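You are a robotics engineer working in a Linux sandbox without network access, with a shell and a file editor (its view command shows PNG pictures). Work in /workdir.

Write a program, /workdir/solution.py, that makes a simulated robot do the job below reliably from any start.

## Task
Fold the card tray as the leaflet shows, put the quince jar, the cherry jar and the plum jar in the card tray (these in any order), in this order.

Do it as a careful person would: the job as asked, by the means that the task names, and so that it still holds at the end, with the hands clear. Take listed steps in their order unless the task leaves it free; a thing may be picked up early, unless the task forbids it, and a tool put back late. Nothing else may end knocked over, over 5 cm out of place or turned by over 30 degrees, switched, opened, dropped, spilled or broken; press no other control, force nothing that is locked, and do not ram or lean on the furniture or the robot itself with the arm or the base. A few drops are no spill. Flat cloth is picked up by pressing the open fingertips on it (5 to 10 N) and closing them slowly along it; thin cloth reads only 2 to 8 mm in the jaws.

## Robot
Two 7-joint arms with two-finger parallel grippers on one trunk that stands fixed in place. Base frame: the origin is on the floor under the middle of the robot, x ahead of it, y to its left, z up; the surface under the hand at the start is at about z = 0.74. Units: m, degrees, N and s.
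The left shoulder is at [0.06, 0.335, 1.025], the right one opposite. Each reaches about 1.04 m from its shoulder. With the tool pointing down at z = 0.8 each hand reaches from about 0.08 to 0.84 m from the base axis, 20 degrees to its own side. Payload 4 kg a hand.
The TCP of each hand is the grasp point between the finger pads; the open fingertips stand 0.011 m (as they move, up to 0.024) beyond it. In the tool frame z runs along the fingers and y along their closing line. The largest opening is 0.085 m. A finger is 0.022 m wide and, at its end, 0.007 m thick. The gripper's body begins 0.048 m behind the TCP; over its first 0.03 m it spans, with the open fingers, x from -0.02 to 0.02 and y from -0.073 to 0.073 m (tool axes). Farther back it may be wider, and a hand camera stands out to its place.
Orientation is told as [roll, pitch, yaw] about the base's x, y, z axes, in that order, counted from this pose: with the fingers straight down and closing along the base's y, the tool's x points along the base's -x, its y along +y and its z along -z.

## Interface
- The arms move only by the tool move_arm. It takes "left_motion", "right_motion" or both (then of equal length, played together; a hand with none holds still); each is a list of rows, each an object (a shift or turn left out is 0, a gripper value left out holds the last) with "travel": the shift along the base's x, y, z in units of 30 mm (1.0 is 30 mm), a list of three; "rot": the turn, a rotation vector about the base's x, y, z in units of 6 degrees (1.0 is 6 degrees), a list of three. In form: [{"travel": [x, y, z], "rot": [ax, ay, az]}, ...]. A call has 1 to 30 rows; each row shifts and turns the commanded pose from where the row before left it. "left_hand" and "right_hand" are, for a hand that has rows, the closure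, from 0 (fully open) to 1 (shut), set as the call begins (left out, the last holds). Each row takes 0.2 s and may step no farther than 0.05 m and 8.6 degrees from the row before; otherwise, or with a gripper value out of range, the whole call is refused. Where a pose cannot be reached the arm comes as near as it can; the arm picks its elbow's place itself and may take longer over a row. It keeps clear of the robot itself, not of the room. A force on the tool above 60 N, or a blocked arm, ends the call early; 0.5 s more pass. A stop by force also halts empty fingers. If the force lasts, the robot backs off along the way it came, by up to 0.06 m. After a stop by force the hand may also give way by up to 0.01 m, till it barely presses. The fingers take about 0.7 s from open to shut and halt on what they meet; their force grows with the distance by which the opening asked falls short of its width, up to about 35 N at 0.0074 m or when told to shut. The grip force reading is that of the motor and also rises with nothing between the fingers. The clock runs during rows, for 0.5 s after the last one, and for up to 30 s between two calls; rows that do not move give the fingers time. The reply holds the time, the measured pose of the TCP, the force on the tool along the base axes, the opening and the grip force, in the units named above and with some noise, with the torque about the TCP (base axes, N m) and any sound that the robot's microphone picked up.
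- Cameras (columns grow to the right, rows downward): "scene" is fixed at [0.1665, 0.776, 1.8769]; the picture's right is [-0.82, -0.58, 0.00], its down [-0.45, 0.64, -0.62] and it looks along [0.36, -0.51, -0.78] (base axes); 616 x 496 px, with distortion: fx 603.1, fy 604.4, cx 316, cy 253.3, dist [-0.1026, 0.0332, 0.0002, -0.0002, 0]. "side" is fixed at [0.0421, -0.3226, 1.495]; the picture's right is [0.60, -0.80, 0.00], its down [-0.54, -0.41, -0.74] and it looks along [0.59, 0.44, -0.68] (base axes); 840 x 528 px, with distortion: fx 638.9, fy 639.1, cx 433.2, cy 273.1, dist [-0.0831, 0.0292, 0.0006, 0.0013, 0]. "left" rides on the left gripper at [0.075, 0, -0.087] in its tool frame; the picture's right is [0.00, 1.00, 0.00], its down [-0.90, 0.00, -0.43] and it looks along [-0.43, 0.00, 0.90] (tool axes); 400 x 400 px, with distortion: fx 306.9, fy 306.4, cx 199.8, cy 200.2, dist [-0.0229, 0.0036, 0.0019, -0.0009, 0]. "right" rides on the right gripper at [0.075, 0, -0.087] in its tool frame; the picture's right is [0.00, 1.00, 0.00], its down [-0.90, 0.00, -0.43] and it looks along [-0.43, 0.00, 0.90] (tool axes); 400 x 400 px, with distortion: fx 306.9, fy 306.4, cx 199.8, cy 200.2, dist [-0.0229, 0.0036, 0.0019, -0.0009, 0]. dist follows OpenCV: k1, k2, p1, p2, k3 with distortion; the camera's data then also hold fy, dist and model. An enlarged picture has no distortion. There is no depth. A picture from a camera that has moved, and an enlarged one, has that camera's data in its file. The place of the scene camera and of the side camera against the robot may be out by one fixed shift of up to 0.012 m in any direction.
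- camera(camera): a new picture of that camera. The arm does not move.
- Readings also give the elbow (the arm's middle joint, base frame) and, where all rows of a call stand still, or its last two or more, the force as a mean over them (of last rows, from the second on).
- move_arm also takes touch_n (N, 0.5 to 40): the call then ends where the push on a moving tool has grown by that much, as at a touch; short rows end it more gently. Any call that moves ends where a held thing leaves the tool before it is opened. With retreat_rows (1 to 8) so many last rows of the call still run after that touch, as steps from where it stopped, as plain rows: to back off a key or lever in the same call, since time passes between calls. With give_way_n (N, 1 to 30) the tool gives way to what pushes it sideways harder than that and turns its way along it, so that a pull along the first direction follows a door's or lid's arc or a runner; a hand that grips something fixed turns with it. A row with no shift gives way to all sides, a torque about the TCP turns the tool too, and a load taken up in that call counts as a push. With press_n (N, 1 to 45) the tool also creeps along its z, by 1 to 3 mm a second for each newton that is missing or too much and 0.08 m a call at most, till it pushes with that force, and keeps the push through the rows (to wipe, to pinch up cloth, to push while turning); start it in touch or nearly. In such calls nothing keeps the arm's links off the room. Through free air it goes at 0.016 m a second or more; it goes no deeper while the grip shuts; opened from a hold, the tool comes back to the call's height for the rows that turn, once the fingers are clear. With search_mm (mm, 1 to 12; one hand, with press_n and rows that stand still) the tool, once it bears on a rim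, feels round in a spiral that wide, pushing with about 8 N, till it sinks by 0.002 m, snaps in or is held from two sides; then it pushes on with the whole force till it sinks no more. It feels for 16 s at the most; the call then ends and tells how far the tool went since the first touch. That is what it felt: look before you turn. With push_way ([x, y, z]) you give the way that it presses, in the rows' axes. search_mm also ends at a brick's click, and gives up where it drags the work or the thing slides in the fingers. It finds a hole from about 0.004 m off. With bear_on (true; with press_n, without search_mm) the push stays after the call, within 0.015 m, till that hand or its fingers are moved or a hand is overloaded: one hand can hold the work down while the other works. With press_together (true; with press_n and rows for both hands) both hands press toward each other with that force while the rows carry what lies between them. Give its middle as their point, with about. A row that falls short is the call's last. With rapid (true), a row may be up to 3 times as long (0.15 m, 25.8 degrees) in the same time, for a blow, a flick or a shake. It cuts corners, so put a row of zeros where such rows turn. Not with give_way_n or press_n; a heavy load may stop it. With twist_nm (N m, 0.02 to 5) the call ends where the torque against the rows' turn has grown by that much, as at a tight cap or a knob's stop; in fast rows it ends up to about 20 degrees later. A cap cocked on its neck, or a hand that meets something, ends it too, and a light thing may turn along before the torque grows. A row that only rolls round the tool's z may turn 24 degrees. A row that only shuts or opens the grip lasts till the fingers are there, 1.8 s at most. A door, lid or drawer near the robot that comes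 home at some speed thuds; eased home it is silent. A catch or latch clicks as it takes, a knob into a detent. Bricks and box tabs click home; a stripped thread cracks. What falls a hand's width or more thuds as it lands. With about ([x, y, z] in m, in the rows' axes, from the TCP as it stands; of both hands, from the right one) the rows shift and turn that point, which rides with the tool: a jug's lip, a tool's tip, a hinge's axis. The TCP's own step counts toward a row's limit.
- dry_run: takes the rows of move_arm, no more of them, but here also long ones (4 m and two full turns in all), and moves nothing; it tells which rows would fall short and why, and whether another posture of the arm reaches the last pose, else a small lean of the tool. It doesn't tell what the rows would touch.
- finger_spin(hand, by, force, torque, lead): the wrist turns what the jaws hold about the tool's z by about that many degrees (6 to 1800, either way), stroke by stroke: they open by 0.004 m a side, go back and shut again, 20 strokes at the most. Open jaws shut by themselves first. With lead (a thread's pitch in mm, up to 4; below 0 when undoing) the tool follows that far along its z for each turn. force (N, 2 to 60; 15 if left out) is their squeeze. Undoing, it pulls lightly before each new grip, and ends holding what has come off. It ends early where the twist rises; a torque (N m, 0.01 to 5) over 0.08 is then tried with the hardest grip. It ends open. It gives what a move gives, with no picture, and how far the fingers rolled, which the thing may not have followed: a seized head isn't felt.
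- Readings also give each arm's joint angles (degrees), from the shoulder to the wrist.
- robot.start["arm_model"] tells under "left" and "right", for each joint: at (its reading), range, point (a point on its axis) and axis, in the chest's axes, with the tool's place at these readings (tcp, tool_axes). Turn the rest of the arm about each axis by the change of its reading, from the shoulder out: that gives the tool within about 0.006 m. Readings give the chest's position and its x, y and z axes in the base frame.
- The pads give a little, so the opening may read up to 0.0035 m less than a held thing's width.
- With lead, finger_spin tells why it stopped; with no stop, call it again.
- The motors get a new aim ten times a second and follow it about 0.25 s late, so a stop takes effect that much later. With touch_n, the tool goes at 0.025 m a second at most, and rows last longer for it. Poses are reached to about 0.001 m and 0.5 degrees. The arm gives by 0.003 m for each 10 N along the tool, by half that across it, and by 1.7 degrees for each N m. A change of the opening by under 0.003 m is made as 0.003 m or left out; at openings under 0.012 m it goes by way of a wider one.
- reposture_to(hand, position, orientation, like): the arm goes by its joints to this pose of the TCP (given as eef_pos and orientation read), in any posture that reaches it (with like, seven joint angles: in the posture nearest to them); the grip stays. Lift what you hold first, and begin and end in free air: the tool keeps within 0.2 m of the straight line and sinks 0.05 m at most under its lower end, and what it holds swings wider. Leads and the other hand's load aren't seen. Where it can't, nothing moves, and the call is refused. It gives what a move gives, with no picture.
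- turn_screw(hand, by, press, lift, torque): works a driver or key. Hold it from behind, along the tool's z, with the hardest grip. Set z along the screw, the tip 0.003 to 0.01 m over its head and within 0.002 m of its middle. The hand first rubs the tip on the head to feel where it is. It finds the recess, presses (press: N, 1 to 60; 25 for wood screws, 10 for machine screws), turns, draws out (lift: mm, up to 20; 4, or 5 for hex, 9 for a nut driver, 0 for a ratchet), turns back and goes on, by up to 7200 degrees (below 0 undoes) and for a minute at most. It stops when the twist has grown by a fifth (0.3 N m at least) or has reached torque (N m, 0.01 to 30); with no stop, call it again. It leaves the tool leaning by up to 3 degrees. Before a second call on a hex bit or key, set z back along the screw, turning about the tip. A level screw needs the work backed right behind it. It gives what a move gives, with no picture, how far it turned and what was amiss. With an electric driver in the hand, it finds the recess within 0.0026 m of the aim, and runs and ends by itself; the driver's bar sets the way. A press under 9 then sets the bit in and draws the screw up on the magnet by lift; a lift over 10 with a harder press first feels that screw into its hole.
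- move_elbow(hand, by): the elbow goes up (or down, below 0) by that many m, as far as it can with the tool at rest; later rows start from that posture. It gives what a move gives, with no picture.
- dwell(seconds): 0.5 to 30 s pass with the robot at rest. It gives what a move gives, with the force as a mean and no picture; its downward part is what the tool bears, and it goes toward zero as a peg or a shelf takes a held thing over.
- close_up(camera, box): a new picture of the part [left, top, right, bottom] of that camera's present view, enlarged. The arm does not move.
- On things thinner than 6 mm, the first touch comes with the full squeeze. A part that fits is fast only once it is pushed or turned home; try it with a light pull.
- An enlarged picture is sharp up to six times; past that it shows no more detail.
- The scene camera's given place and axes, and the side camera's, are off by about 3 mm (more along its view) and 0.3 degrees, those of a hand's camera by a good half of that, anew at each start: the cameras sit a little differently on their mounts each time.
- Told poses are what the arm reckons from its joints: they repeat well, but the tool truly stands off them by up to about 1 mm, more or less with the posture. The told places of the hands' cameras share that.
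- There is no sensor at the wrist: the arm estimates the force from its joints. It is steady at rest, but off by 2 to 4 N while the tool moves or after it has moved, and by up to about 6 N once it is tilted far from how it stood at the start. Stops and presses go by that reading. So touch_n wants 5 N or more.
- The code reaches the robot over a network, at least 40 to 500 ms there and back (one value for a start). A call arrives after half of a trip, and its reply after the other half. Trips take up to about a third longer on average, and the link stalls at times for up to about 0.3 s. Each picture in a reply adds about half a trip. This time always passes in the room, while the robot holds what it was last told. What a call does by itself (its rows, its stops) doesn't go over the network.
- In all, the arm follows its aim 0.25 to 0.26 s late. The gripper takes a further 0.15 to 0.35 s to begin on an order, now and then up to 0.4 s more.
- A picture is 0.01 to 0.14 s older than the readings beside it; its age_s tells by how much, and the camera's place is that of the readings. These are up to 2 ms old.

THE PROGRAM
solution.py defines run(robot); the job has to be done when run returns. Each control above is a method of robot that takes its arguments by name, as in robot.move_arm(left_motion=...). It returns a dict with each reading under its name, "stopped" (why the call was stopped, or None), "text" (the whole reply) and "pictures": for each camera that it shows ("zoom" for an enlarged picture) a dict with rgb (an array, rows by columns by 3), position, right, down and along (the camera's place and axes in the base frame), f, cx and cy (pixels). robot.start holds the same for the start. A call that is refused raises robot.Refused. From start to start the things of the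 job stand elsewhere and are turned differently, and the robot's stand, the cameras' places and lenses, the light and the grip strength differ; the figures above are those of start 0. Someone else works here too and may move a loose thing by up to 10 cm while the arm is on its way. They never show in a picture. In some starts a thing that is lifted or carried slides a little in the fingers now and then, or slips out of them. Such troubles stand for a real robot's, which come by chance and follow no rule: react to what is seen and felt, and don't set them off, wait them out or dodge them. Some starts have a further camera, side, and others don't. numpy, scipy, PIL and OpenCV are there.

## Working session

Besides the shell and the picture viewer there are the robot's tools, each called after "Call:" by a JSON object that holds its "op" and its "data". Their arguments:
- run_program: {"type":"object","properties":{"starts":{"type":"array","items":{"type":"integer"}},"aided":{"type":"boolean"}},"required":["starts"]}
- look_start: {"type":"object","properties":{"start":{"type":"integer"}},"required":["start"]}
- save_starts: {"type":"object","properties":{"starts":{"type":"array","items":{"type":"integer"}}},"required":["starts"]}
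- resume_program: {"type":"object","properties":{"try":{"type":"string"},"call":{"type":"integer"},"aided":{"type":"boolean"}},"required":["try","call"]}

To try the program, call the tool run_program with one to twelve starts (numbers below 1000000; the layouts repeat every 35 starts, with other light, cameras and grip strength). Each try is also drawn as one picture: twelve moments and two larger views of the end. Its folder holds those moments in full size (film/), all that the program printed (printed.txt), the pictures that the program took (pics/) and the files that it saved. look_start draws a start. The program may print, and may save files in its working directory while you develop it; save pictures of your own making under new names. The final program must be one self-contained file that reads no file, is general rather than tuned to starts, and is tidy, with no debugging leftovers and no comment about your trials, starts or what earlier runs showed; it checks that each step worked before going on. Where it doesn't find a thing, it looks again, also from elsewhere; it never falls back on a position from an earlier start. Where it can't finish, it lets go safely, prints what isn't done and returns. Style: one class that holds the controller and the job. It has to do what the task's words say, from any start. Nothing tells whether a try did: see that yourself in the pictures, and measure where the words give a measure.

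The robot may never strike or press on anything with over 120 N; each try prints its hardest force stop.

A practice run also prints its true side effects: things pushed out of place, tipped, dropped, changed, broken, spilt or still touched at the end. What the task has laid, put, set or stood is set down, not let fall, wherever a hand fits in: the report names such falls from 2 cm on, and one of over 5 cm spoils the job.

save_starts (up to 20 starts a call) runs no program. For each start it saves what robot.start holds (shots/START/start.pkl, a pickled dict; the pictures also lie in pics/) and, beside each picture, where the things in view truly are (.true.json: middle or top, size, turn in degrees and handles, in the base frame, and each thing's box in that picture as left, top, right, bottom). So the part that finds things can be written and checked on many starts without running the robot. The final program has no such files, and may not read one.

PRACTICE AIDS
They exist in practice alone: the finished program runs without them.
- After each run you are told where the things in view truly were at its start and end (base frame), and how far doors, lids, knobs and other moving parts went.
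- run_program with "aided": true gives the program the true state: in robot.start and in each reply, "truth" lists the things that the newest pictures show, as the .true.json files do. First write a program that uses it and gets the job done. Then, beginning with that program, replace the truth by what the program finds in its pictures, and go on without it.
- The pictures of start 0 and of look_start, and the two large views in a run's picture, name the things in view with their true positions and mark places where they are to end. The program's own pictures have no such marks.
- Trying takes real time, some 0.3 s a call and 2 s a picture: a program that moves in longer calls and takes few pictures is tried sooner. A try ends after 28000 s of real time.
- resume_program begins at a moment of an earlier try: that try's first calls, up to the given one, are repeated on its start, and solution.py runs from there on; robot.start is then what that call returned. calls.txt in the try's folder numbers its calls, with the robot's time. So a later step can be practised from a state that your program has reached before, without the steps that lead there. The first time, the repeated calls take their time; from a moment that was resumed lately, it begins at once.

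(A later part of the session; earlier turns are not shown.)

Call:
{"op": "run_program", "data": {"starts": [49,52], "aided": true}}

```text
start 49: the program ran to its end; ended at 875 s after 390 calls; force stops 0; side effects: none; picture: runs/066_start49/film.png
truly, at the start (base frame, m): card tray middle [0.657, 0.016, 0.741], turned 96.0 degrees; quince jar middle [0.601, 0.426, 0.776], turned 69.0 degrees; card tray inside top [0.653, 0.016, 0.743], turned 96.0 degrees; cherry jar middle [0.496, -0.256, 0.776], turned -39.0 degrees; plum jar middle [0.583, -0.45, 0.776], turned 144.0 degrees; card tray right back ear middle [0.546, 0.156, 0.741], turned to 0.0 degrees (shut 90.0, open 0.0); card tray right wall top middle [0.638, 0.205, 0.741], turned to 0.0 degrees (shut 90.0, open 0.0); card tray right outer wall middle [0.642, 0.17, 0.741], turned to 0.0 degrees (shut 90.0, open 0.0); card tray right inner wall middle [0.635, 0.239, 0.741], turned to 0.0 degrees (shut 90.0, open 0.0); card tray back wall middle [0.56, 0.006, 0.741], turned to 0.0 degrees (shut 90.0, open 0.0); card tray left back ear middle [0.576, -0.143, 0.741], turned to 0.0 degrees (shut 90.0, open 0.0); card tray right front ear middle [0.738, 0.175, 0.741], turned to 0.0 degrees (shut 90.0, open 0.0); card tray left inner wall middle [0.68, -0.207, 0.741], turned to 0.0 degrees (shut 90.0, open 0.0); card tray left wall top middle [0.676, -0.173, 0.741], turned to 0.0 degrees (shut 90.0, open 0.0); card tray left outer wall middle [0.673, -0.138, 0.741], turned to 0.0 degrees (shut 90.0, open 0.0); card tray front wall middle [0.755, 0.026, 0.741], turned to 0.0 degrees (shut 90.0, open 0.0)
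truly, at the end (base frame, m): card tray middle [0.517, 0.072, 0.741], turned 91.0 degrees; quince jar middle [0.514, 0.145, 0.779], turned 100.0 degrees; card tray inside top [0.513, 0.072, 0.743], turned 91.0 degrees; cherry jar middle [0.517, 0.076, 0.779], turned -68.0 degrees; plum jar middle [0.521, 0.001, 0.779], turned 116.0 degrees; card tray left wall top middle [0.519, -0.048, 0.804], turned to 93.8 degrees (shut 90.0, open 0.0); card tray right wall top middle [0.515, 0.192, 0.804], turned to 94.8 degrees (shut 90.0, open 0.0); card tray left back ear middle [0.482, -0.048, 0.772], turned to 89.6 degrees (shut 90.0, open 0.0); card tray left outer wall middle [0.519, -0.051, 0.773], turned to 89.6 degrees (shut 90.0, open 0.0); card tray right back ear middle [0.478, 0.192, 0.772], turned to 89.6 degrees (shut 90.0, open 0.0); card tray right outer wall middle [0.515, 0.196, 0.773], turned to 89.6 degrees (shut 90.0, open 0.0); card tray left inner wall middle [0.518, -0.044, 0.773], turned to 85.5 degrees (shut 90.0, open 0.0); card tray right inner wall middle [0.515, 0.189, 0.773], turned to 84.6 degrees (shut 90.0, open 0.0); card tray left front ear middle [0.555, -0.047, 0.772], turned to 89.6 degrees (shut 90.0, open 0.0); card tray right front ear middle [0.551, 0.193, 0.772], turned to 89.6 degrees (shut 90.0, open 0.0); card tray back wall middle [0.45, 0.071, 0.773], turned to 89.7 degrees (shut 90.0, open 0.0)
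truly, parts that move: card tray right back ear turns from 90 (shut) to 0 (open) degrees: 0 at the start, 0 to 129.5 on the way, 89.6 at the end; card tray right wall top turns from 90 (shut) to 0 (open) degrees: 0 at the start, -0.4 to 98 on the way, 94.8 at the end; card tray right outer wall turns from 90 (shut) to 0 (open) degrees: 0 at the start, 0 to 91.8 on the way, 89.6 at the end; card tray right inner wall turns from 90 (shut) to 0 (open) degrees: 0 at the start, 0 to 99 on the way, 84.6 at the end; card tray back wall turns from 90 (shut) to 0 (open) degrees: 0 at the start, 0 to 133.2 on the way, 89.7 at the end; card tray left back ear turns from 90 (shut) to 0 (open) degrees: 0 at the start, 0 to 130.6 on the way, 89.6 at the end; card tray right front ear turns from 90 (shut) to 0 (open) degrees: 0 at the start, -0.5 to 128.8 on the way, 89.6 at the end; card tray left inner wall turns from 90 (shut) to 0 (open) degrees: 0 at the start, 0 to 108.1 on the way, 85.5 at the end

start 52: the program ran to its end; ended at 158 s after 103 calls; force stops 0; side effects: none; picture: runs/066_start52/film.png
truly, at the start (base frame, m): card tray middle [0.629, 0.146, 0.741], turned -128.0 degrees; quince jar middle [0.559, 0.477, 0.776], turned 71.0 degrees; card tray inside top [0.632, 0.143, 0.743], turned -128.0 degrees; cherry jar middle [0.58, -0.426, 0.776], turned -31.0 degrees; plum jar middle [0.688, -0.263, 0.776], turned 3.0 degrees; card tray right front ear middle [0.461, 0.086, 0.741], turned to 0.0 degrees (shut 90.0, open 0.0); card tray front wall middle [0.551, 0.206, 0.741], turned to 0.0 degrees (shut 90.0, open 0.0); card tray right inner wall middle [0.492, -0.032, 0.741], turned to 0.0 degrees (shut 90.0, open 0.0); card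 tray right wall top middle [0.513, -0.005, 0.741], turned to 0.0 degrees (shut 90.0, open 0.0); card tray right outer wall middle [0.535, 0.023, 0.741], turned to 0.0 degrees (shut 90.0, open 0.0); card tray right back ear middle [0.614, -0.032, 0.741], turned to 0.0 degrees (shut 90.0, open 0.0); card tray left front ear middle [0.644, 0.323, 0.741], turned to 0.0 degrees (shut 90.0, open 0.0)
truly, at the end (base frame, m): card tray middle [0.629, 0.146, 0.741], turned -128.0 degrees; quince jar middle [0.559, 0.477, 0.776], turned 71.0 degrees; card tray inside top [0.632, 0.143, 0.743], turned -128.0 degrees; cherry jar middle [0.58, -0.426, 0.776], turned -31.0 degrees; plum jar middle [0.688, -0.263, 0.776], turned 3.0 degrees; card tray right inner wall middle [0.492, -0.032, 0.741], turned to 0.0 degrees (shut 90.0, open 0.0); card tray right wall top middle [0.513, -0.005, 0.741], turned to 0.0 degrees (shut 90.0, open 0.0); card tray right outer wall middle [0.535, 0.023, 0.741], turned to 0.0 degrees (shut 90.0, open 0.0); card tray right front ear middle [0.461, 0.086, 0.741], turned to 0.0 degrees (shut 90.0, open 0.0); card tray left inner wall middle [0.766, 0.323, 0.741], turned to 0.0 degrees (shut 90.0, open 0.0); card tray left front ear middle [0.644, 0.323, 0.741], turned to 0.0 degrees (shut 90.0, open 0.0); card tray left wall top middle [0.745, 0.296, 0.741], turned to 0.0 degrees (shut 90.0, open 0.0); card tray left outer wall middle [0.724, 0.269, 0.741], turned to 0.0 degrees (shut 90.0, open 0.0); card tray right back ear middle [0.614, -0.032, 0.741], turned to 0.0 degrees (shut 90.0, open 0.0); card tray left back ear middle [0.797, 0.205, 0.741], turned to 0.0 degrees (shut 90.0, open 0.0); card tray front wall middle [0.551, 0.206, 0.741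], turned to 0.0 degrees (shut 90.0, open 0.0)
truly, parts that move: card tray right front ear turns from 90 (shut) to 0 (open) degrees: 0 at the start, 0 to 0 on the way, 0 at the end; card tray front wall turns from 90 (shut) to 0 (open) degrees: 0 at the start, 0 to 0 on the way, 0 at the end; card tray right inner wall turns from 90 (shut) to 0 (open) degrees: 0 at the start, 0 to 0 on the way, 0 at the end; card tray right wall top turns from 90 (shut) to 0 (open) degrees: 0 at the start, 0 to 0 on the way, 0 at the end; card tray right outer wall turns from 90 (shut) to 0 (open) degrees: 0 at the start, 0 to 0 on the way, 0 at the end; card tray right back ear turns from 90 (shut) to 0 (open) degrees: 0 at the start, 0 to 0 on the way, 0 at the end; card tray left front ear turns from 90 (shut) to 0 (open) degrees: 0 at the start, 0 to 0 on the way, 0 at the end; card tray left outer wall turns from 90 (shut) to 0 (open) degrees: 0 at the start, 0 to 0 on the way, 0 at the end
Could not slide the blank into place the left hand fell short of a pose
Could not draw a hand back the left hand fell short of a pose
Could not slide the blank into place the left hand fell short of a pose
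Could not draw a hand back the left hand fell short of a pose
Could not slide the blank into place the left hand fell short of a pose
Could not draw a hand back the left hand fell short of a pose
Could not slide the blank into place the left hand fell short of a pose
Could not draw a hand back the left hand fell short of a pose
Could not slide the blank into place the left hand fell short of a pose
Could not draw a hand back the left hand fell short of a pose
Could not slide the blank into place the left hand fell short of a pose
Could not draw a hand back the left hand fell short of a pose
Not done, nor anything after it: slide the blank into place
Could not draw a hand back the left hand fell short of a pose
```

```bash
cd /workdir; sed -n 1,22p runs/066_start52/log.txt | cut -c1-520; echo; grep -E "^(STEP|FIT)" runs/066_start49/log.txt | cut -c1-170
```

```text
STEP 0 t=0/0 look the table over edge None 
[3] survey L(391,170,320.3) F(1,-0,-1) R(390,-169,319.6) F(1,-2,-1)   |629,146,1 a-38 
[6] survey L(591,170,319.4) F(0,-0,-1) R(590,-169,319.3) F(-2,0,-0)   |629,146,1 a-38 
[9] survey L(591,409,320.6) F(-0,0,0) R(590,-409,320.0) F(-0,0,-1)   |629,146,1 a-38 
FIT True mis0.0016 1.4s [627.4 147.2 -37.2] err(-1.6,1.2,0.8) 
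STEP 11 t=12/19 slide the blank into place edge 450.0 q[558.9 478.1] c[ 581.6 -420.6] p[ 686.8 -255.3]
[12] calibrate L(-96,151,273.7) F(-0,-0,-1) R(-90,-148,270.4) F(1,1,0)   |2,-1,1 a-1  left hand out of reach, approached as far as the arm can: row 16 (row 16: joint 6, 7 at its end (1 is at the shoulder); short by 0.007 m and 8.0 degrees)
FAIL 12 slide the blank into place the left hand fell short of a pose
[13] stand_by L(-93,153,268.5) F(-0,1,-1)   |2,-1,1 a-1  left hand out of reach, approached as far as the arm can: row 1 (row 1: joint 6, 7 at its end (1 is at the shoulder); short by 0.028 m and 2.0 degrees)
FAIL 13 draw a hand back the left hand fell short of a pose
[14] stand_by R(-40,-222,169.8) F(-0,2,0)   |2,-1,1 a-1 
STEP 14 t=22/31 look the table over edge 450.0 q[558.9 478.1] c[ 581.6 -420.6] p[ 686.8 -255.3]
[15] rise R(-39,-221,240.1) F(0,1,-2)   |2,-1,1 a-1 
[18] survey L(-202,-126,319.1) F(1,1,0) R(3,-396,320.1) F(1,1,-0)   |2,-1,1 a-1 
[21] survey L(-42,-4,318.6) F(0,2,-3) R(161,-275,319.9) F(-0,0,-1)   |2,-1,1 a-1 
[24] survey L(-189,187,319.4) F(-1,1,-2) R(307,-466,320.2) F(-0,0,0)   |2,-1,1 a-1 
FIT True mis0.0017 0.3s [627.5 147.2 -37.3] err(-1.5,1.2,0.7) 
STEP 26 t=37/54 slide the blank into place edge 450.0 q[558.7 478.3] c[ 581.4 -420.7] p[ 687.4 -255.3]
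[27] calibrate L(-96,150,271.8) F(-0,0,-1) R(-90,-149,270.8) F(-0,0,0)   |2,-1,1 a-1  left hand out of reach, approached as far as the arm can: row 16 (row 16: joint 6, 7 at its end (1 is at the shoulder); short by 0.007 m and 8.0 degrees)
FAIL 27 slide the blank into place the left hand fell short of a pose
[28] stand_by L(-94,153,267.7) F(2,0,0)   |2,-1,1 a-1  left hand out of reach, approached as far as the arm can: row 1 (row 1: joint 6, 7 at its end (1 is at the shoulder); short by 0.028 m and 2.0 degrees)
FAIL 28 draw a hand back the left hand fell short of a pose

STEP 0 t=0/0 look the table over edge None 
FIT True mis0.0028 1.4s [655.4  16.3   5.8] err(-1.6,0.3,-0.2) 
STEP 11 t=14/21 move the cherry jar aside edge 395.0 q[595.7 424.1] c[ 492.9 -253.6] p[ 581.3 -445.9]
STEP 25 t=41/58 slide the blank into place edge 395.0 q[595.7 424.1] c[ 496.3 -360 ] p[ 582.1 -448.6]
FIT True mis0.0063 1.6s [655.7  15.8   6.1] err(-1.3,-0.2,0.1) 
FIT True mis0.0017 0.1s [512.9  71.2   1.1] err(-1.1,0.2,0.1) 
STEP 48 t=82/128 crease the far wall edge 395.0 q[599.8 427.1] c[ 496.3 -360 ] p[ 582.1 -448.6]
FIT True mis0.0016 0.1s [513.1  71.2   1.2] err(-0.9,0.2,0.2) 
FIT True mis0.0018 0.5s [514.7  71.7   1.2] err(-0.3,0.7,0.2) NW=5/1 FW=16
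STEP 71 t=135/218 crease the near wall edge 395.0 q[600 427.] c[ 496.3 -360 ] p[ 582.1 -448.6]
FIT True mis0.0017 0.2s [515.2  71.9   1.3] err(0.2,0.9,0.3) NW=4/-0 FW=16
FIT True mis0.0013 0.4s [515.   72.4   1.2] err(-0.0,0.4,0.2) NW=14 FW=21
STEP 94 t=187/306 raise the long walls edge 395.0 q[599.7 427.1] c[ 496.3 -360 ] p[ 582.1 -448.6]
FIT True mis0.0010 0.1s [514.7  72.    1.1] err(-0.3,-0.0,0.1) NW=15 FW=21
FIT True mis0.0015 0.6s [517.1  71.4   0.6] err(0.1,0.4,0.6) NW=76 FW=77
STEP 117 t=252/433 fold the left ears in edge 395.0 q[600.1 427.1] c[ 496.3 -360 ] p[ 582.1 -448.6]
FIT True mis0.0014 0.6s [518.4  71.2   1. ] err(1.4,0.2,1.0) NW=73 FW=76 LNE=76 LFE=76
STEP 132 t=296/512 fold the right ears in edge 395.0 q[599.9 427.1] c[ 496.3 -360 ] p[ 582.1 -448.6]
FIT True mis0.0015 0.2s [516.6  72.1   0.5] err(-0.4,1.1,0.5) NW=74 FW=75 LNE=76 LFE=76
FIT True mis0.0033 0.6s [516.7  72.8   0.5] err(-0.3,1.8,0.5) NW=74 FW=75 LNE=76 LFE=76 RNE=75 RFE=76
STEP 157 t=364/631 raise the right end wall edge 395.0 q[599.9 427.1] c[ 496.3 -360 ] p[ 582.1 -448.6]
FIT True mis0.0030 0.4s [516.9  73.4   0.5] err(-0.1,2.4,0.5) NW=74 FW=75 LNE=76 LFE=76 RNE=74 RFE=75 RI=3/0
STEP 166 t=389/676 raise the right end wall edge 395.0 q[599.9 427.1] c[ 496.3 -360 ] p[ 582.1 -448.6]
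FIT True mis0.0026 0.3s [516.4  73.6   0.6] err(-0.6,1.6,-0.4) NW=74 FW=75 LNE=76 LFE=76 RNE=76 RFE=76 RI=24
FIT True mis0.0037 0.7s [517.2  75.    0.4] err(0.2,3.0,-0.6) NW=71 FW=73 LNE=76 LFE=76 RNE=74 RFE=74 RO=50 RI=26
STEP 185 t=439/768 raise the left end wall edge 395.0 q[599.9 427.1] c[ 496.3 -360 ] p[ 582.1 -448.6]
FIT True mis0.0008 0.3s [517.7  72.5   1. ] err(0.7,0.5,0.0) NW=71 FW=74 LNE=75 LFE=75 RNE=74 RFE=74 RO=50 RI=26
FIT True mis0.0014 0.4s [518.2  72.    1.1] err(1.2,0.0,0.1) NW=71 FW=74 LNE=75 LFE=75 RNE=74 RFE=74 LI=22 RO=50 RI=26
FIT True mis0.0027 0.8s [518.3  71.2   1.3] err(1.3,-0.8,0.3) NW=70 FW=74 LNE=73 LFE=74 RNE=74 RFE=74 LO=48 LI=27 RO=50 RI=26
STEP 214 t=515/883 roll and lock the left end edge 395.0 q[599.7 427.5] c[ 496.3 -360 ] p[ 582.1 -448.6]
FIT True mis0.0036 0.3s [517.1  74.6   0.4] err(0.1,2.6,-0.6) NW=71 FW=72 LNE=73 LFE=74 RNE=74 RFE=74 LO=48 LI=27 RO=49 RI=26
FIT True mis0.0019 0.7s [517.7  71.2   1.1] err(0.7,-0.8,0.1) NW=91 FW=92 LNE=88 LFE=88 RNE=87 RFE=87 LO=40 LI=25 RO=49/45 RI=26
FIT True mis0.0024 0.7s [517.9  70.4   1.2] err(0.9,-0.6,0.2) NW=91 FW=93 LNE=89 LFE=88 RNE=87 RFE=87 LO=51 LT=53/50 LI=22/25 RO=49/45 RI=26
FIT True mis0.0002 0.4s [518.4  68.9   1.2] err(1.4,-1.1,0.2) NW=89 FW=93 LNE=89 LFE=88 RNE=87 RFE=87 LO=90 LT=90/82 LI=90/98 RO=49/44 RI=26
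STEP 279 t=654/1136 roll and lock the right end edge 395.0 q[600  426.9] c[ 496.3 -360 ] p[ 582.1 -448.6]
FIT True mis0.0033 0.3s [516.1  72.9   1. ] err(-0.9,2.9,-0.0) NW=90 FW=90 LNE=90 LFE=90 RNE=86 RFE=86 LO=90 LT=90/95 LI=90/85 RO=45 RI=24
FIT True mis0.0023 0.7s [516.4  72.7   0.9] err(-0.6,2.7,-0.1) NW=90 FW=90 LNE=90 LFE=90 RNE=86 RFE=86 LO=90 LT=90/95 LI=90/85 RO=51 RT=46 RI=25
FIT True mis0.0000 0.4s [515.8  76.5   1.2] err(-1.2,3.5,0.2) NW=90 FW=90 LNE=90 LFE=90 RNE=86/90 RFE=87 LO=90 LT=90/95 LI=90/84 RO=88 RT=91/79 RI=91/101
STEP 330 t=753/1367 put the cherry jar in the tray edge 395.0 q[600  426.9] c[ 496.3 -360 ] p[ 582.1 -448.6]
FIT True mis0.0000 0.2s [515.7  74.8   1.1] err(-1.3,2.8,0.1) NW=90 FW=90 LNE=90 LFE=90 RNE=90 RFE=90 LO=90 LT=90/95 LI=90/84 RO=90 RT=90/94 RI=90/86
STEP 352 t=798/1436 put the quince jar in the tray edge 395.0 q[600  426.9] c[519.5  81.5] p[ 585.7 -448.2]
FIT True mis0.0000 0.2s [516.4  71.3   1.7] err(-0.6,-0.7,0.7) NW=90 FW=90 LNE=90 LFE=90 RNE=90 RFE=90 LO=90 LT=90/95 LI=90/85 RO=90 RT=90/94 RI=90/86
STEP 370 t=834/1489 put the plum jar in the tray edge 395.0 q[513  143.8] c[519.9  72.4] p[ 585.7 -448.2]
FIT True mis0.0000 0.2s [515.6  74.5   1.1] err(-1.4,2.5,0.1) NW=90 FW=90 LNE=90 LFE=90 RNE=90 RFE=90 LO=90 LT=90/95 LI=90/85 RO=90 RT=90/94 RI=90/86
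STEP 388 t=871/1544 None edge 395.0 q[513  143.8] c[518.8  81.6] p[522.8   5.2]
```

```bash
cd /workdir && grep camera runs/065_start49/calls.txt | awk '{printf "%s:%s ",$1,$2}' | cut -c1-1500; echo; ls runs/065_start49/pics | grep png | tr '\n' ' ' | cut -c1-2200
```

```text
4:7.1 5:7.5 7:11.2 8:11.7 10:14.8 11:15.3 14:23.7 16:25.6 18:28.9 25:42.5 27:45.7 28:46.1 30:49.7 31:50.2 33:53.3 34:53.7 36:59.1 37:59.5 46:80.5 48:84.1 54:100.1 56:104.4 69:135.8 71:139.5 77:155.0 79:158.7 92:190.5 94:194.1 100:209.1 102:212.7 115:256.1 117:259.8 130:299.8 132:303.5 140:325.0 142:328.6 155:371.1 157:374.8 164:394.4 166:397.9 174:420.4 176:424.0 184:448.0 186:451.8 193:471.6 195:475.3 203:497.9 205:501.5 210:512.9 212:517.2 221:535.9 223:539.5 240:576.5 242:580.1 261:618.1 263:621.8 273:642.9 274:643.4 276:647.0 277:647.4 279:650.0 280:650.4 286:697.5 288:701.2 301:743.9 303:747.5 313:771.2 314:771.6 316:775.4 317:775.9 319:778.4 320:778.8 326:825.8 328:829.4 341:875.8 343:879.4 353:903.6 354:904.0 356:908.4 357:908.8 359:912.1 360:912.5 366:960.2 368:963.8 376:987.3 378:991.0 388:1013.4 389:1013.8 391:1017.5 392:1018.0 394:1021.1 395:1021.6 398:1059.0 400:1062.6 409:1085.1 411:1088.9 429:1124.9 431:1128.5 433:1135.5 435:1138.6 446:1168.1 448:1171.7 457:1193.2 459:1196.9 479:1240.0 481:1243.7 483:1251.6 485:1254.2 496:1285.9 497:1286.3 499:1290.1 500:1290.6 502:1293.1 503:1293.6 506:1330.0 508:1333.6 518:1354.2 520:1357.9 539:1401.7 541:1405.3 543:1412.4 545:1414.8 555:1443.6 556:1444.1 558:1448.5 559:1448.9 561:1452.0 562:1452.5 568:1499.6 570:1504.0 580:1523.8 581:1524.2 583:1527.8 584:1528.2 586:1531.4 587:1531.8 599:1573.1 600:1573.6 602:1577.2 603:1577.6 605:1580.8 606:1581.2 618:1619.9 619:1620.3 621:1624.2 622:1624.6 624:1627.8 625:1628.2 637:1666.2 6

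000_left.png 000_right.png 000_scene.png 000_side.png 005_left.png 006_right.png 008_left.png 009_right.png 012_left.png 013_right.png 017_right.png 019_right.png 022_right.png 031_right.png 033_left.png 034_right.png 037_left.png 038_right.png 041_left.png 042_right.png 045_left.png 046_right.png 058_left.png 061_left.png 069_left.png 072_left.png 089_left.png 091_left.png 099_left.png 101_left.png 117_left.png 119_left.png 127_left.png 129_left.png 145_left.png 147_left.png 163_left.png 165_left.png 174_right.png 177_right.png 192_right.png 194_right.png 202_right.png 204_right.png 213_right.png 215_right.png 224_left.png 226_left.png 234_left.png 236_left.png 245_left.png 247_left.png 252_right.png 255_right.png 264_left.png 266_left.png 285_left.png 287_left.png 307_left.png 309_left.png 320_left.png 321_right.png 323_left.png 324_right.png 326_left.png 327_right.png 334_left.png 336_left.png 350_left.png 352_left.png 363_left.png 364_right.png 366_left.png 367_right.png 369_left.png 370_right.png 377_left.png 379_left.png 393_left.png 395_left.png 406_left.png 407_right.png 409_left.png 410_right.png 412_left.png 413_right.png 420_left.png 422_left.png 430_left.png 432_left.png 443_left.png 444_right.png 446_left.png 447_right.png 449_left.png 450_right.png 454_right.png 456_right.png 465_left.png 467_left.png 486_left.png 488_left.png 490_left.png 492_left.png 503_right.png 506_right.png 515_left.png 517_left.png 538_left.png 540_left.png 542_left.png 544_left.png 555_left.png 556_right.png 558_left.png 559_right.png 561_left.png 562_right.png 566_right.png 568_right.png 578_left.png 580_left.png 600_left.png 602_left.png 604_left.png 606_left.png 616_left.png 617_right.png 619_left.png 620_right.png 622_left.png 623_right.png 630_right.png 632_right.png 642_left.png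 643_right.png 645_left.png 646_right.png 648_left.png 649_right.png 662_left.png 663_right.png 665_left.png 666_right.png 668_left.png 669_right.png 681_left.png 682_right.png 684_left.png 685_right.png 687_left.png 688_right.png 701_left.png 702_right.png 704_left.png 705_right.png 707_left.png 708_right.png 711_left.png 713_left.png 715_left.png 722_left.png 734_left.png 735_right.png 738_le
```

```bash
cd /workdir && python3 - <<'P'
from PIL import Image, ImageDraw
import numpy as np
names='252_right 255_right 264_left 266_left 285_left 287_left 307_left 309_left 323_left 324_right 334_left 336_left'.split()
W=Image.new('RGB',(1600,1200))
for i,n in enumerate(names):
    im=Image.open(f'runs/065_start49/pics/{n}.png').convert('RGB'); ImageDraw.Draw(im).text((5,5),n,fill=(255,255,0))
    W.paste(im,(i%4*400,i//4*400))
W.save('view/a.png')
P
sed -n '221,266p' runs/065_start49/calls.txt | awk '{printf "%s:%s:%s ",$1,$2,substr($4,1,1)}'; echo; sed -n '/^STEP 214/,/^STEP 279/p' runs/066_start49/log.txt | sed -E 's/NW=[^L]*LNE=[0-9?]* LFE=[0-9?]* RNE=[0-9?]* RFE=[0-9?]*//' | cut -c1-170
```

```text
221:535.9:c 222:539.2:m 223:539.5:c 224:544.6:m 225:547.2:m 226:550.1:m 227:552.3:m 228:553.5:m 229:554.8:m 230:556.0:m 231:557.2:m 232:558.4:m 233:559.6:m 234:560.8:m 235:562.1:m 236:566.2:m 237:571.6:m 238:573.0:m 239:576.2:m 240:576.5:c 241:579.9:m 242:580.1:c 243:583.6:m 244:588.8:m 245:590.9:m 246:593.4:m 247:595.1:m 248:597.2:m 249:598.4:m 250:599.8:m 251:601.2:m 252:602.8:m 253:604.7:m 254:606.1:m 255:607.9:m 256:609.3:m 257:610.7:m 258:613.6:m 259:614.6:m 260:617.8:m 261:618.1:c 262:621.5:m 263:621.8:c 264:625.5:m 265:628.1:m 266:629.5:m 
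STEP 214 t=515/883 roll and lock the left end edge 395.0 q[599.7 427.5] c[ 496.3 -360 ] p[ 582.1 -448.6]
[215] stand_by L(-40,219,169.7) F(-0,1,-1)   LO=50? LT=1 LI=25 RO=49 RT=1 RI=27 |-1,1,1 a-0 
[216] rise R(-1,-33,28.2) F(-1,-0,2)   LO=50? LT=1 LI=25 RO=49 RT=1 RI=27 |-1,1,1 a-0 
[217] rise R(-1,-33,149.5) F(-0,1,1)   LO=49 LT=1 LI=25 RO=49 RT=1 RI=27 |-1,1,1 a-0 
[218] look R(-0,-140,220.0) F(-0,1,2)   LO=49 LT=1 LI=25 RO=49 RT=1 RI=27 |-1,1,1 a-0 
[220] look R(-70,-181,270.1) F(-1,0,2)   LO=49 LT=1 LI=25 RO=49 RT=1 RI=27 |-1,1,1 a-0 
FIT True mis0.0036 0.3s [517.1  74.6   0.4] err(0.1,2.6,-0.6)  LO=48 LI=27 RO=49 RI=26
[222] draw_walls_in R(0,-100,90.8) F(1,0,3) w85   LO=49 LT=1 LI=25 RO=49 RT=1 RI=27 |-0,-3,1 a1 
[223] draw_walls_in R(-0,-131,81.9) F(0,-0,1) w85   LO=49 LT=1 LI=25 RO=49 RT=1 RI=27 |-0,-3,1 a1 
[224] draw_walls_in R(-0,-121,64.7) F(-0,-1,9) w87   LO=49 LT=1 LI=25 RO=49 RT=1 RI=27 |-0,-3,1 a1 
[225] draw_walls_in R(-1,-122,60.9) F(-0,-1,7) w75   LO=41 LT=1 LI=25 RO=49 RT=1 RI=27 |-0,-3,1 a1 
[226] draw_walls_in R(-1,-123,57.3) F(-0,-1,7) w59   LO=40 LT=1 LI=25 RO=49 RT=1 RI=27 |-0,-3,1 a1 
[227] draw_walls_in R(-1,-122,55.9) F(-1,-1,8) w51   LO=40 LT=1 LI=25 RO=47 RT=1 RI=27 |-0,-3,1 a1 
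[228] draw_walls_in R(-2,-122,51.4) F(1,1,11) w52   LO=40 LT=1 LI=25 RO=45 RT=1 RI=27 |-0,-3,2 a1 
[229] look L(1,139,220.8) F(-2,2,-1)   LO=40? LT=1 LI=25 RO=45 RT=1 RI=27 |-0,-3,2 a1 
[231] look L(-69,179,271.6) F(1,-0,-0)   LO=40? LT=1 LI=25 RO=45 RT=1 RI=27 |-0,-3,2 a1 
FIT True mis0.0019 0.7s [517.7  71.2   1.1] err(0.7,-0.8,0.1)  LO=40 LI=25 RO=49/45 RI=26
[233] get_behind_flap L(0,260,69.1) F(-0,0,-1)   LO=40 LT=1 LI=25 RO=45 RT=1 RI=27 |-1,1,2 a-0 
[234] get_behind_flap L(0,226,42.7) F(-0,0,-1)   LO=40 LT=1 LI=25 RO=45 RT=1 RI=27 |-1,1,2 a-0 
[235] break_top_crease L(-1,131,102.2) F(1,1,-2)   LO=80 LT=2 LI=27 RO=45 RT=1 RI=27 |-1,1,2 a-0 
[236] break_top_crease L(-1,127,80.8) F(0,1,-0)   LO=89 LT=3 LI=29 RO=45 RT=1 RI=27 |-1,1,2 a-0 
[237] break_top_crease L(-1,123,81.0) F(-1,3,0)   LO=90 LT=5 LI=31 RO=45 RT=1 RI=27 |-1,-0,2 a-0 
[238] break_top_crease L(-1,119,79.3) F(-0,5,0)   LO=90 LT=10 LI=36 RO=45 RT=1 RI=27 |-1,-0,2 a-0 
[239] break_top_crease L(-1,117,77.8) F(-1,6,5)   LO=90 LT=13 LI=42 RO=45 RT=1 RI=27 |-1,-0,1 a-0 
[240] break_top_crease L(-1,115,75.4) F(-1,7,6)   LO=90 LT=19 LI=46 RO=45 RT=1 RI=27 |-1,-0,1 a-0 
[241] break_top_crease L(-1,112,73.2) F(-1,6,7)   LO=90 LT=30 LI=46 RO=45 RT=1 RI=27 |-1,-0,1 a-0 
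[242] break_top_crease L(-1,111,70.1) F(-1,2,11)   LO=90 LT=43 LI=46 RO=45 RT=1 RI=27 |-1,-0,1 a-0 
[243] break_top_crease L(-1,110,67.7) F(-2,0,13)   LO=90 LT=60 LI=38 RO=45 RT=1 RI=27 |-1,-0,1 a-0 
[244] break_top_crease L(-1,111,64.8) F(1,-0,13)   LO=88 LT=78 LI=36 RO=45 RT=1 RI=27 |-1,-0,1 a-0 
[245] break_top_crease L(-1,113,62.8) F(0,-1,16)   LO=87 LT=89 LI=34 RO=45 RT=1 RI=27 |-1,-0,1 a-0 
[246] break_top_crease L(0,197,109.7) F(-0,1,-1)   LO=51 LT=50 LI=25 RO=45 RT=1 RI=27 |-1,-0,1 a-0 
[247] rise L(-0,197,150.6) F(-1,-1,-2)   LO=51 LT=50 LI=25 RO=45 RT=1 RI=27 |-1,-0,2 a-0 
[248] look L(-1,140,219.3) F(-0,1,-2)   LO=51? LT=50 LI=25 RO=45 RT=1 RI=27 |-1,-0,1 a-0 
[250] look L(-71,180,269.5) F(1,0,-2)   LO=51? LT=50 LI=25 RO=45 RT=1 RI=27 |-1,-0,1 a-0 
FIT True mis0.0024 0.7s [517.9  70.4   1.2] err(0.9,-0.6,0.2)  LO=51 LT=53/50 LI=22/25 RO=49/45 RI=26
[252] roll_end L(0,182,108.5) F(-1,-0,0) w54   LO=51 LT=50 LI=25 RO=45 RT=1 RI=27 |-1,1,1 a-0 
[253] roll_end L(1,98,46.9) F(-1,4,2) w54   LO=90 LT=69 LI=45 RO=45 RT=1 RI=27 |-1,1,1 a-0 
[254] roll_end L(0,99,30.9) F(1,1,1) w51   LO=89 LT=86 LI=44 RO=45 RT=1 RI=27 |-1,-0,1 a-0 row 6 (left hand): LEFT
[255] roll_end L(0,99,30.6) F(2,1,2) w51 R(-6,-118,50.9) F(-2,-2,14) w53   LO=89 LT=87 LI=43 RO=45 RT=1 RI=27 |-1,-0,1 a-0 
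[256] roll_end L(-0,101,22.4) F(1,0,0) w46   LO=89 LT=92 LI=48 RO=45 RT=1 RI=27 |-1,-0,1 a-0 row 5 (left hand): LEFT
[257] roll_end L(-0,102,22.8) F(-0,-1,1) w46 R(-6,-118,50.8) F(-3,-1,14) w53   LO=89 LT=92 LI=47 RO=45 RT=1 RI=27 |-1,-0,1 a-0 
[258] roll_end L(-0,105,15.2) F(1,-1,2) w39   LO=89 LT=98 LI=51 RO=45 RT=1 RI=27 |-1,-0,1 a-0 
[259] roll_end L(0,112,11.5) F(-2,-2,6) w31   LO=89 LT=98 LI=63 RO=45 RT=1 RI=27 |-1,-0,1 a-0 
[260] roll_end L(0,113,11.4) F(-1,-3,7) w26   LO=90 LT=85 LI=79 RO=45 RT=1 RI=27 |-1,-0,1 a-0 
[261] roll_end L(1,115,11.8) F(-1,-3,8) w22   LO=90 LT=76 LI=93 RO=44 RT=1 RI=27 |-1,1,1 a-0 
[262] roll_end L(-0,121,7.6) F(-0,-0,-1) w15   LO=90 LT=80 LI=99 RO=44 RT=1 RI=26 |-1,-1,1 a-0 row 3 (left hand): LEFT heard: click, click
[263] roll_end L(1,121,8.2) F(-1,1,-1) w15 R(-5,-118,50.0) F(-1,0,12) w53   LO=90 LT=80 LI=99 RO=44 RT=1 RI=26 |-1,-1,2 a-0 
[264] roll_end L(0,121,8.3) F(-0,-3,-2) w12   LO=90 LT=81 LI=99 RO=44 RT=1 RI=26 |-1,-0,2 a-0 
[265] roll_end L(1,120,10.1) F(-1,-3,-1) w10   LO=90 LT=81 LI=99 RO=44 RT=1 RI=26 |-1,-0,3 a-0 t1 
[266] roll_end L(0,122,9.1) F(-1,-1,-1) w14   LO=90 LT=82 LI=99 RO=44 RT=1 RI=26 |-1,1,2 a-0 
[267] roll_end L(-0,119,8.7) F(-0,1,-0) w26   LO=90 LT=82 LI=98 RO=44 RT=1 RI=26 |-1,1,2 a-0 
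[268] roll_end L(1,113,9.2) F(-0,2,0) w50   LO=90 LT=82 LI=98 RO=44 RT=1 RI=26 |-1,1,2 a-0 
[269] roll_end L(1,125,150.9) F(-1,-0,-2) w50   LO=90 LT=82 LI=98 RO=44 RT=1 RI=26 |-1,1,2 a-0 
[270] rise L(0,125,153.7) F(-1,2,-1) w50   LO=90 LT=82 LI=98 RO=44 RT=1 RI=26 |-1,1,2 a-0 
[271] look L(1,138,220.9) F(0,2,-2)   LO=90 LT=82 LI=98 RO=44 RT=1 RI=26 |-1,-0,2 a-0 
[273] look L(-69,179,269.9) F(1,-0,-1)   LO=90? LT=82 LI=98 RO=44 RT=1 RI=26 |-1,-0,2 a-0 
FIT True mis0.0002 0.4s [518.4  68.9   1.2] err(1.4,-1.1,0.2)  LO=90 LT=90/82 LI=90/98 RO=49/44 RI=26
[275] hold L(-0,119,90.7) F(-1,0,-1)   LO=90 LT=82 LI=98 RO=44 RT=1 RI=26 |-1,1,2 a-0 
[276] hold L(0,119,74.3) F(-0,1,1)   LO=90 LT=82 LI=98 RO=44 RT=1 RI=26 |-1,1,2 a-0 
[277] hold L(0,119,64.6) F(1,-0,23)   LO=90 LT=94 LI=86 RO=44 RT=1 RI=26 |-1,1,1 a-0 
[278] leave_ears R(-3,-115,72.1) F(-1,1,1) w49   LO=90 LT=95 LI=85 RO=44 RT=1 RI=26 |-1,1,2 a-0 
[279] leave_ears R(0,-95,171.9) F(1,0,2) w49   LO=90 LT=95 LI=85 RO=44? RT=1 RI=26 |-1,1,2 a-0 
STEP 279 t=654/1136 roll and lock the right end edge 395.0 q[600  426.9] c[ 496.3 -360 ] p[ 582.1 -448.6]
```

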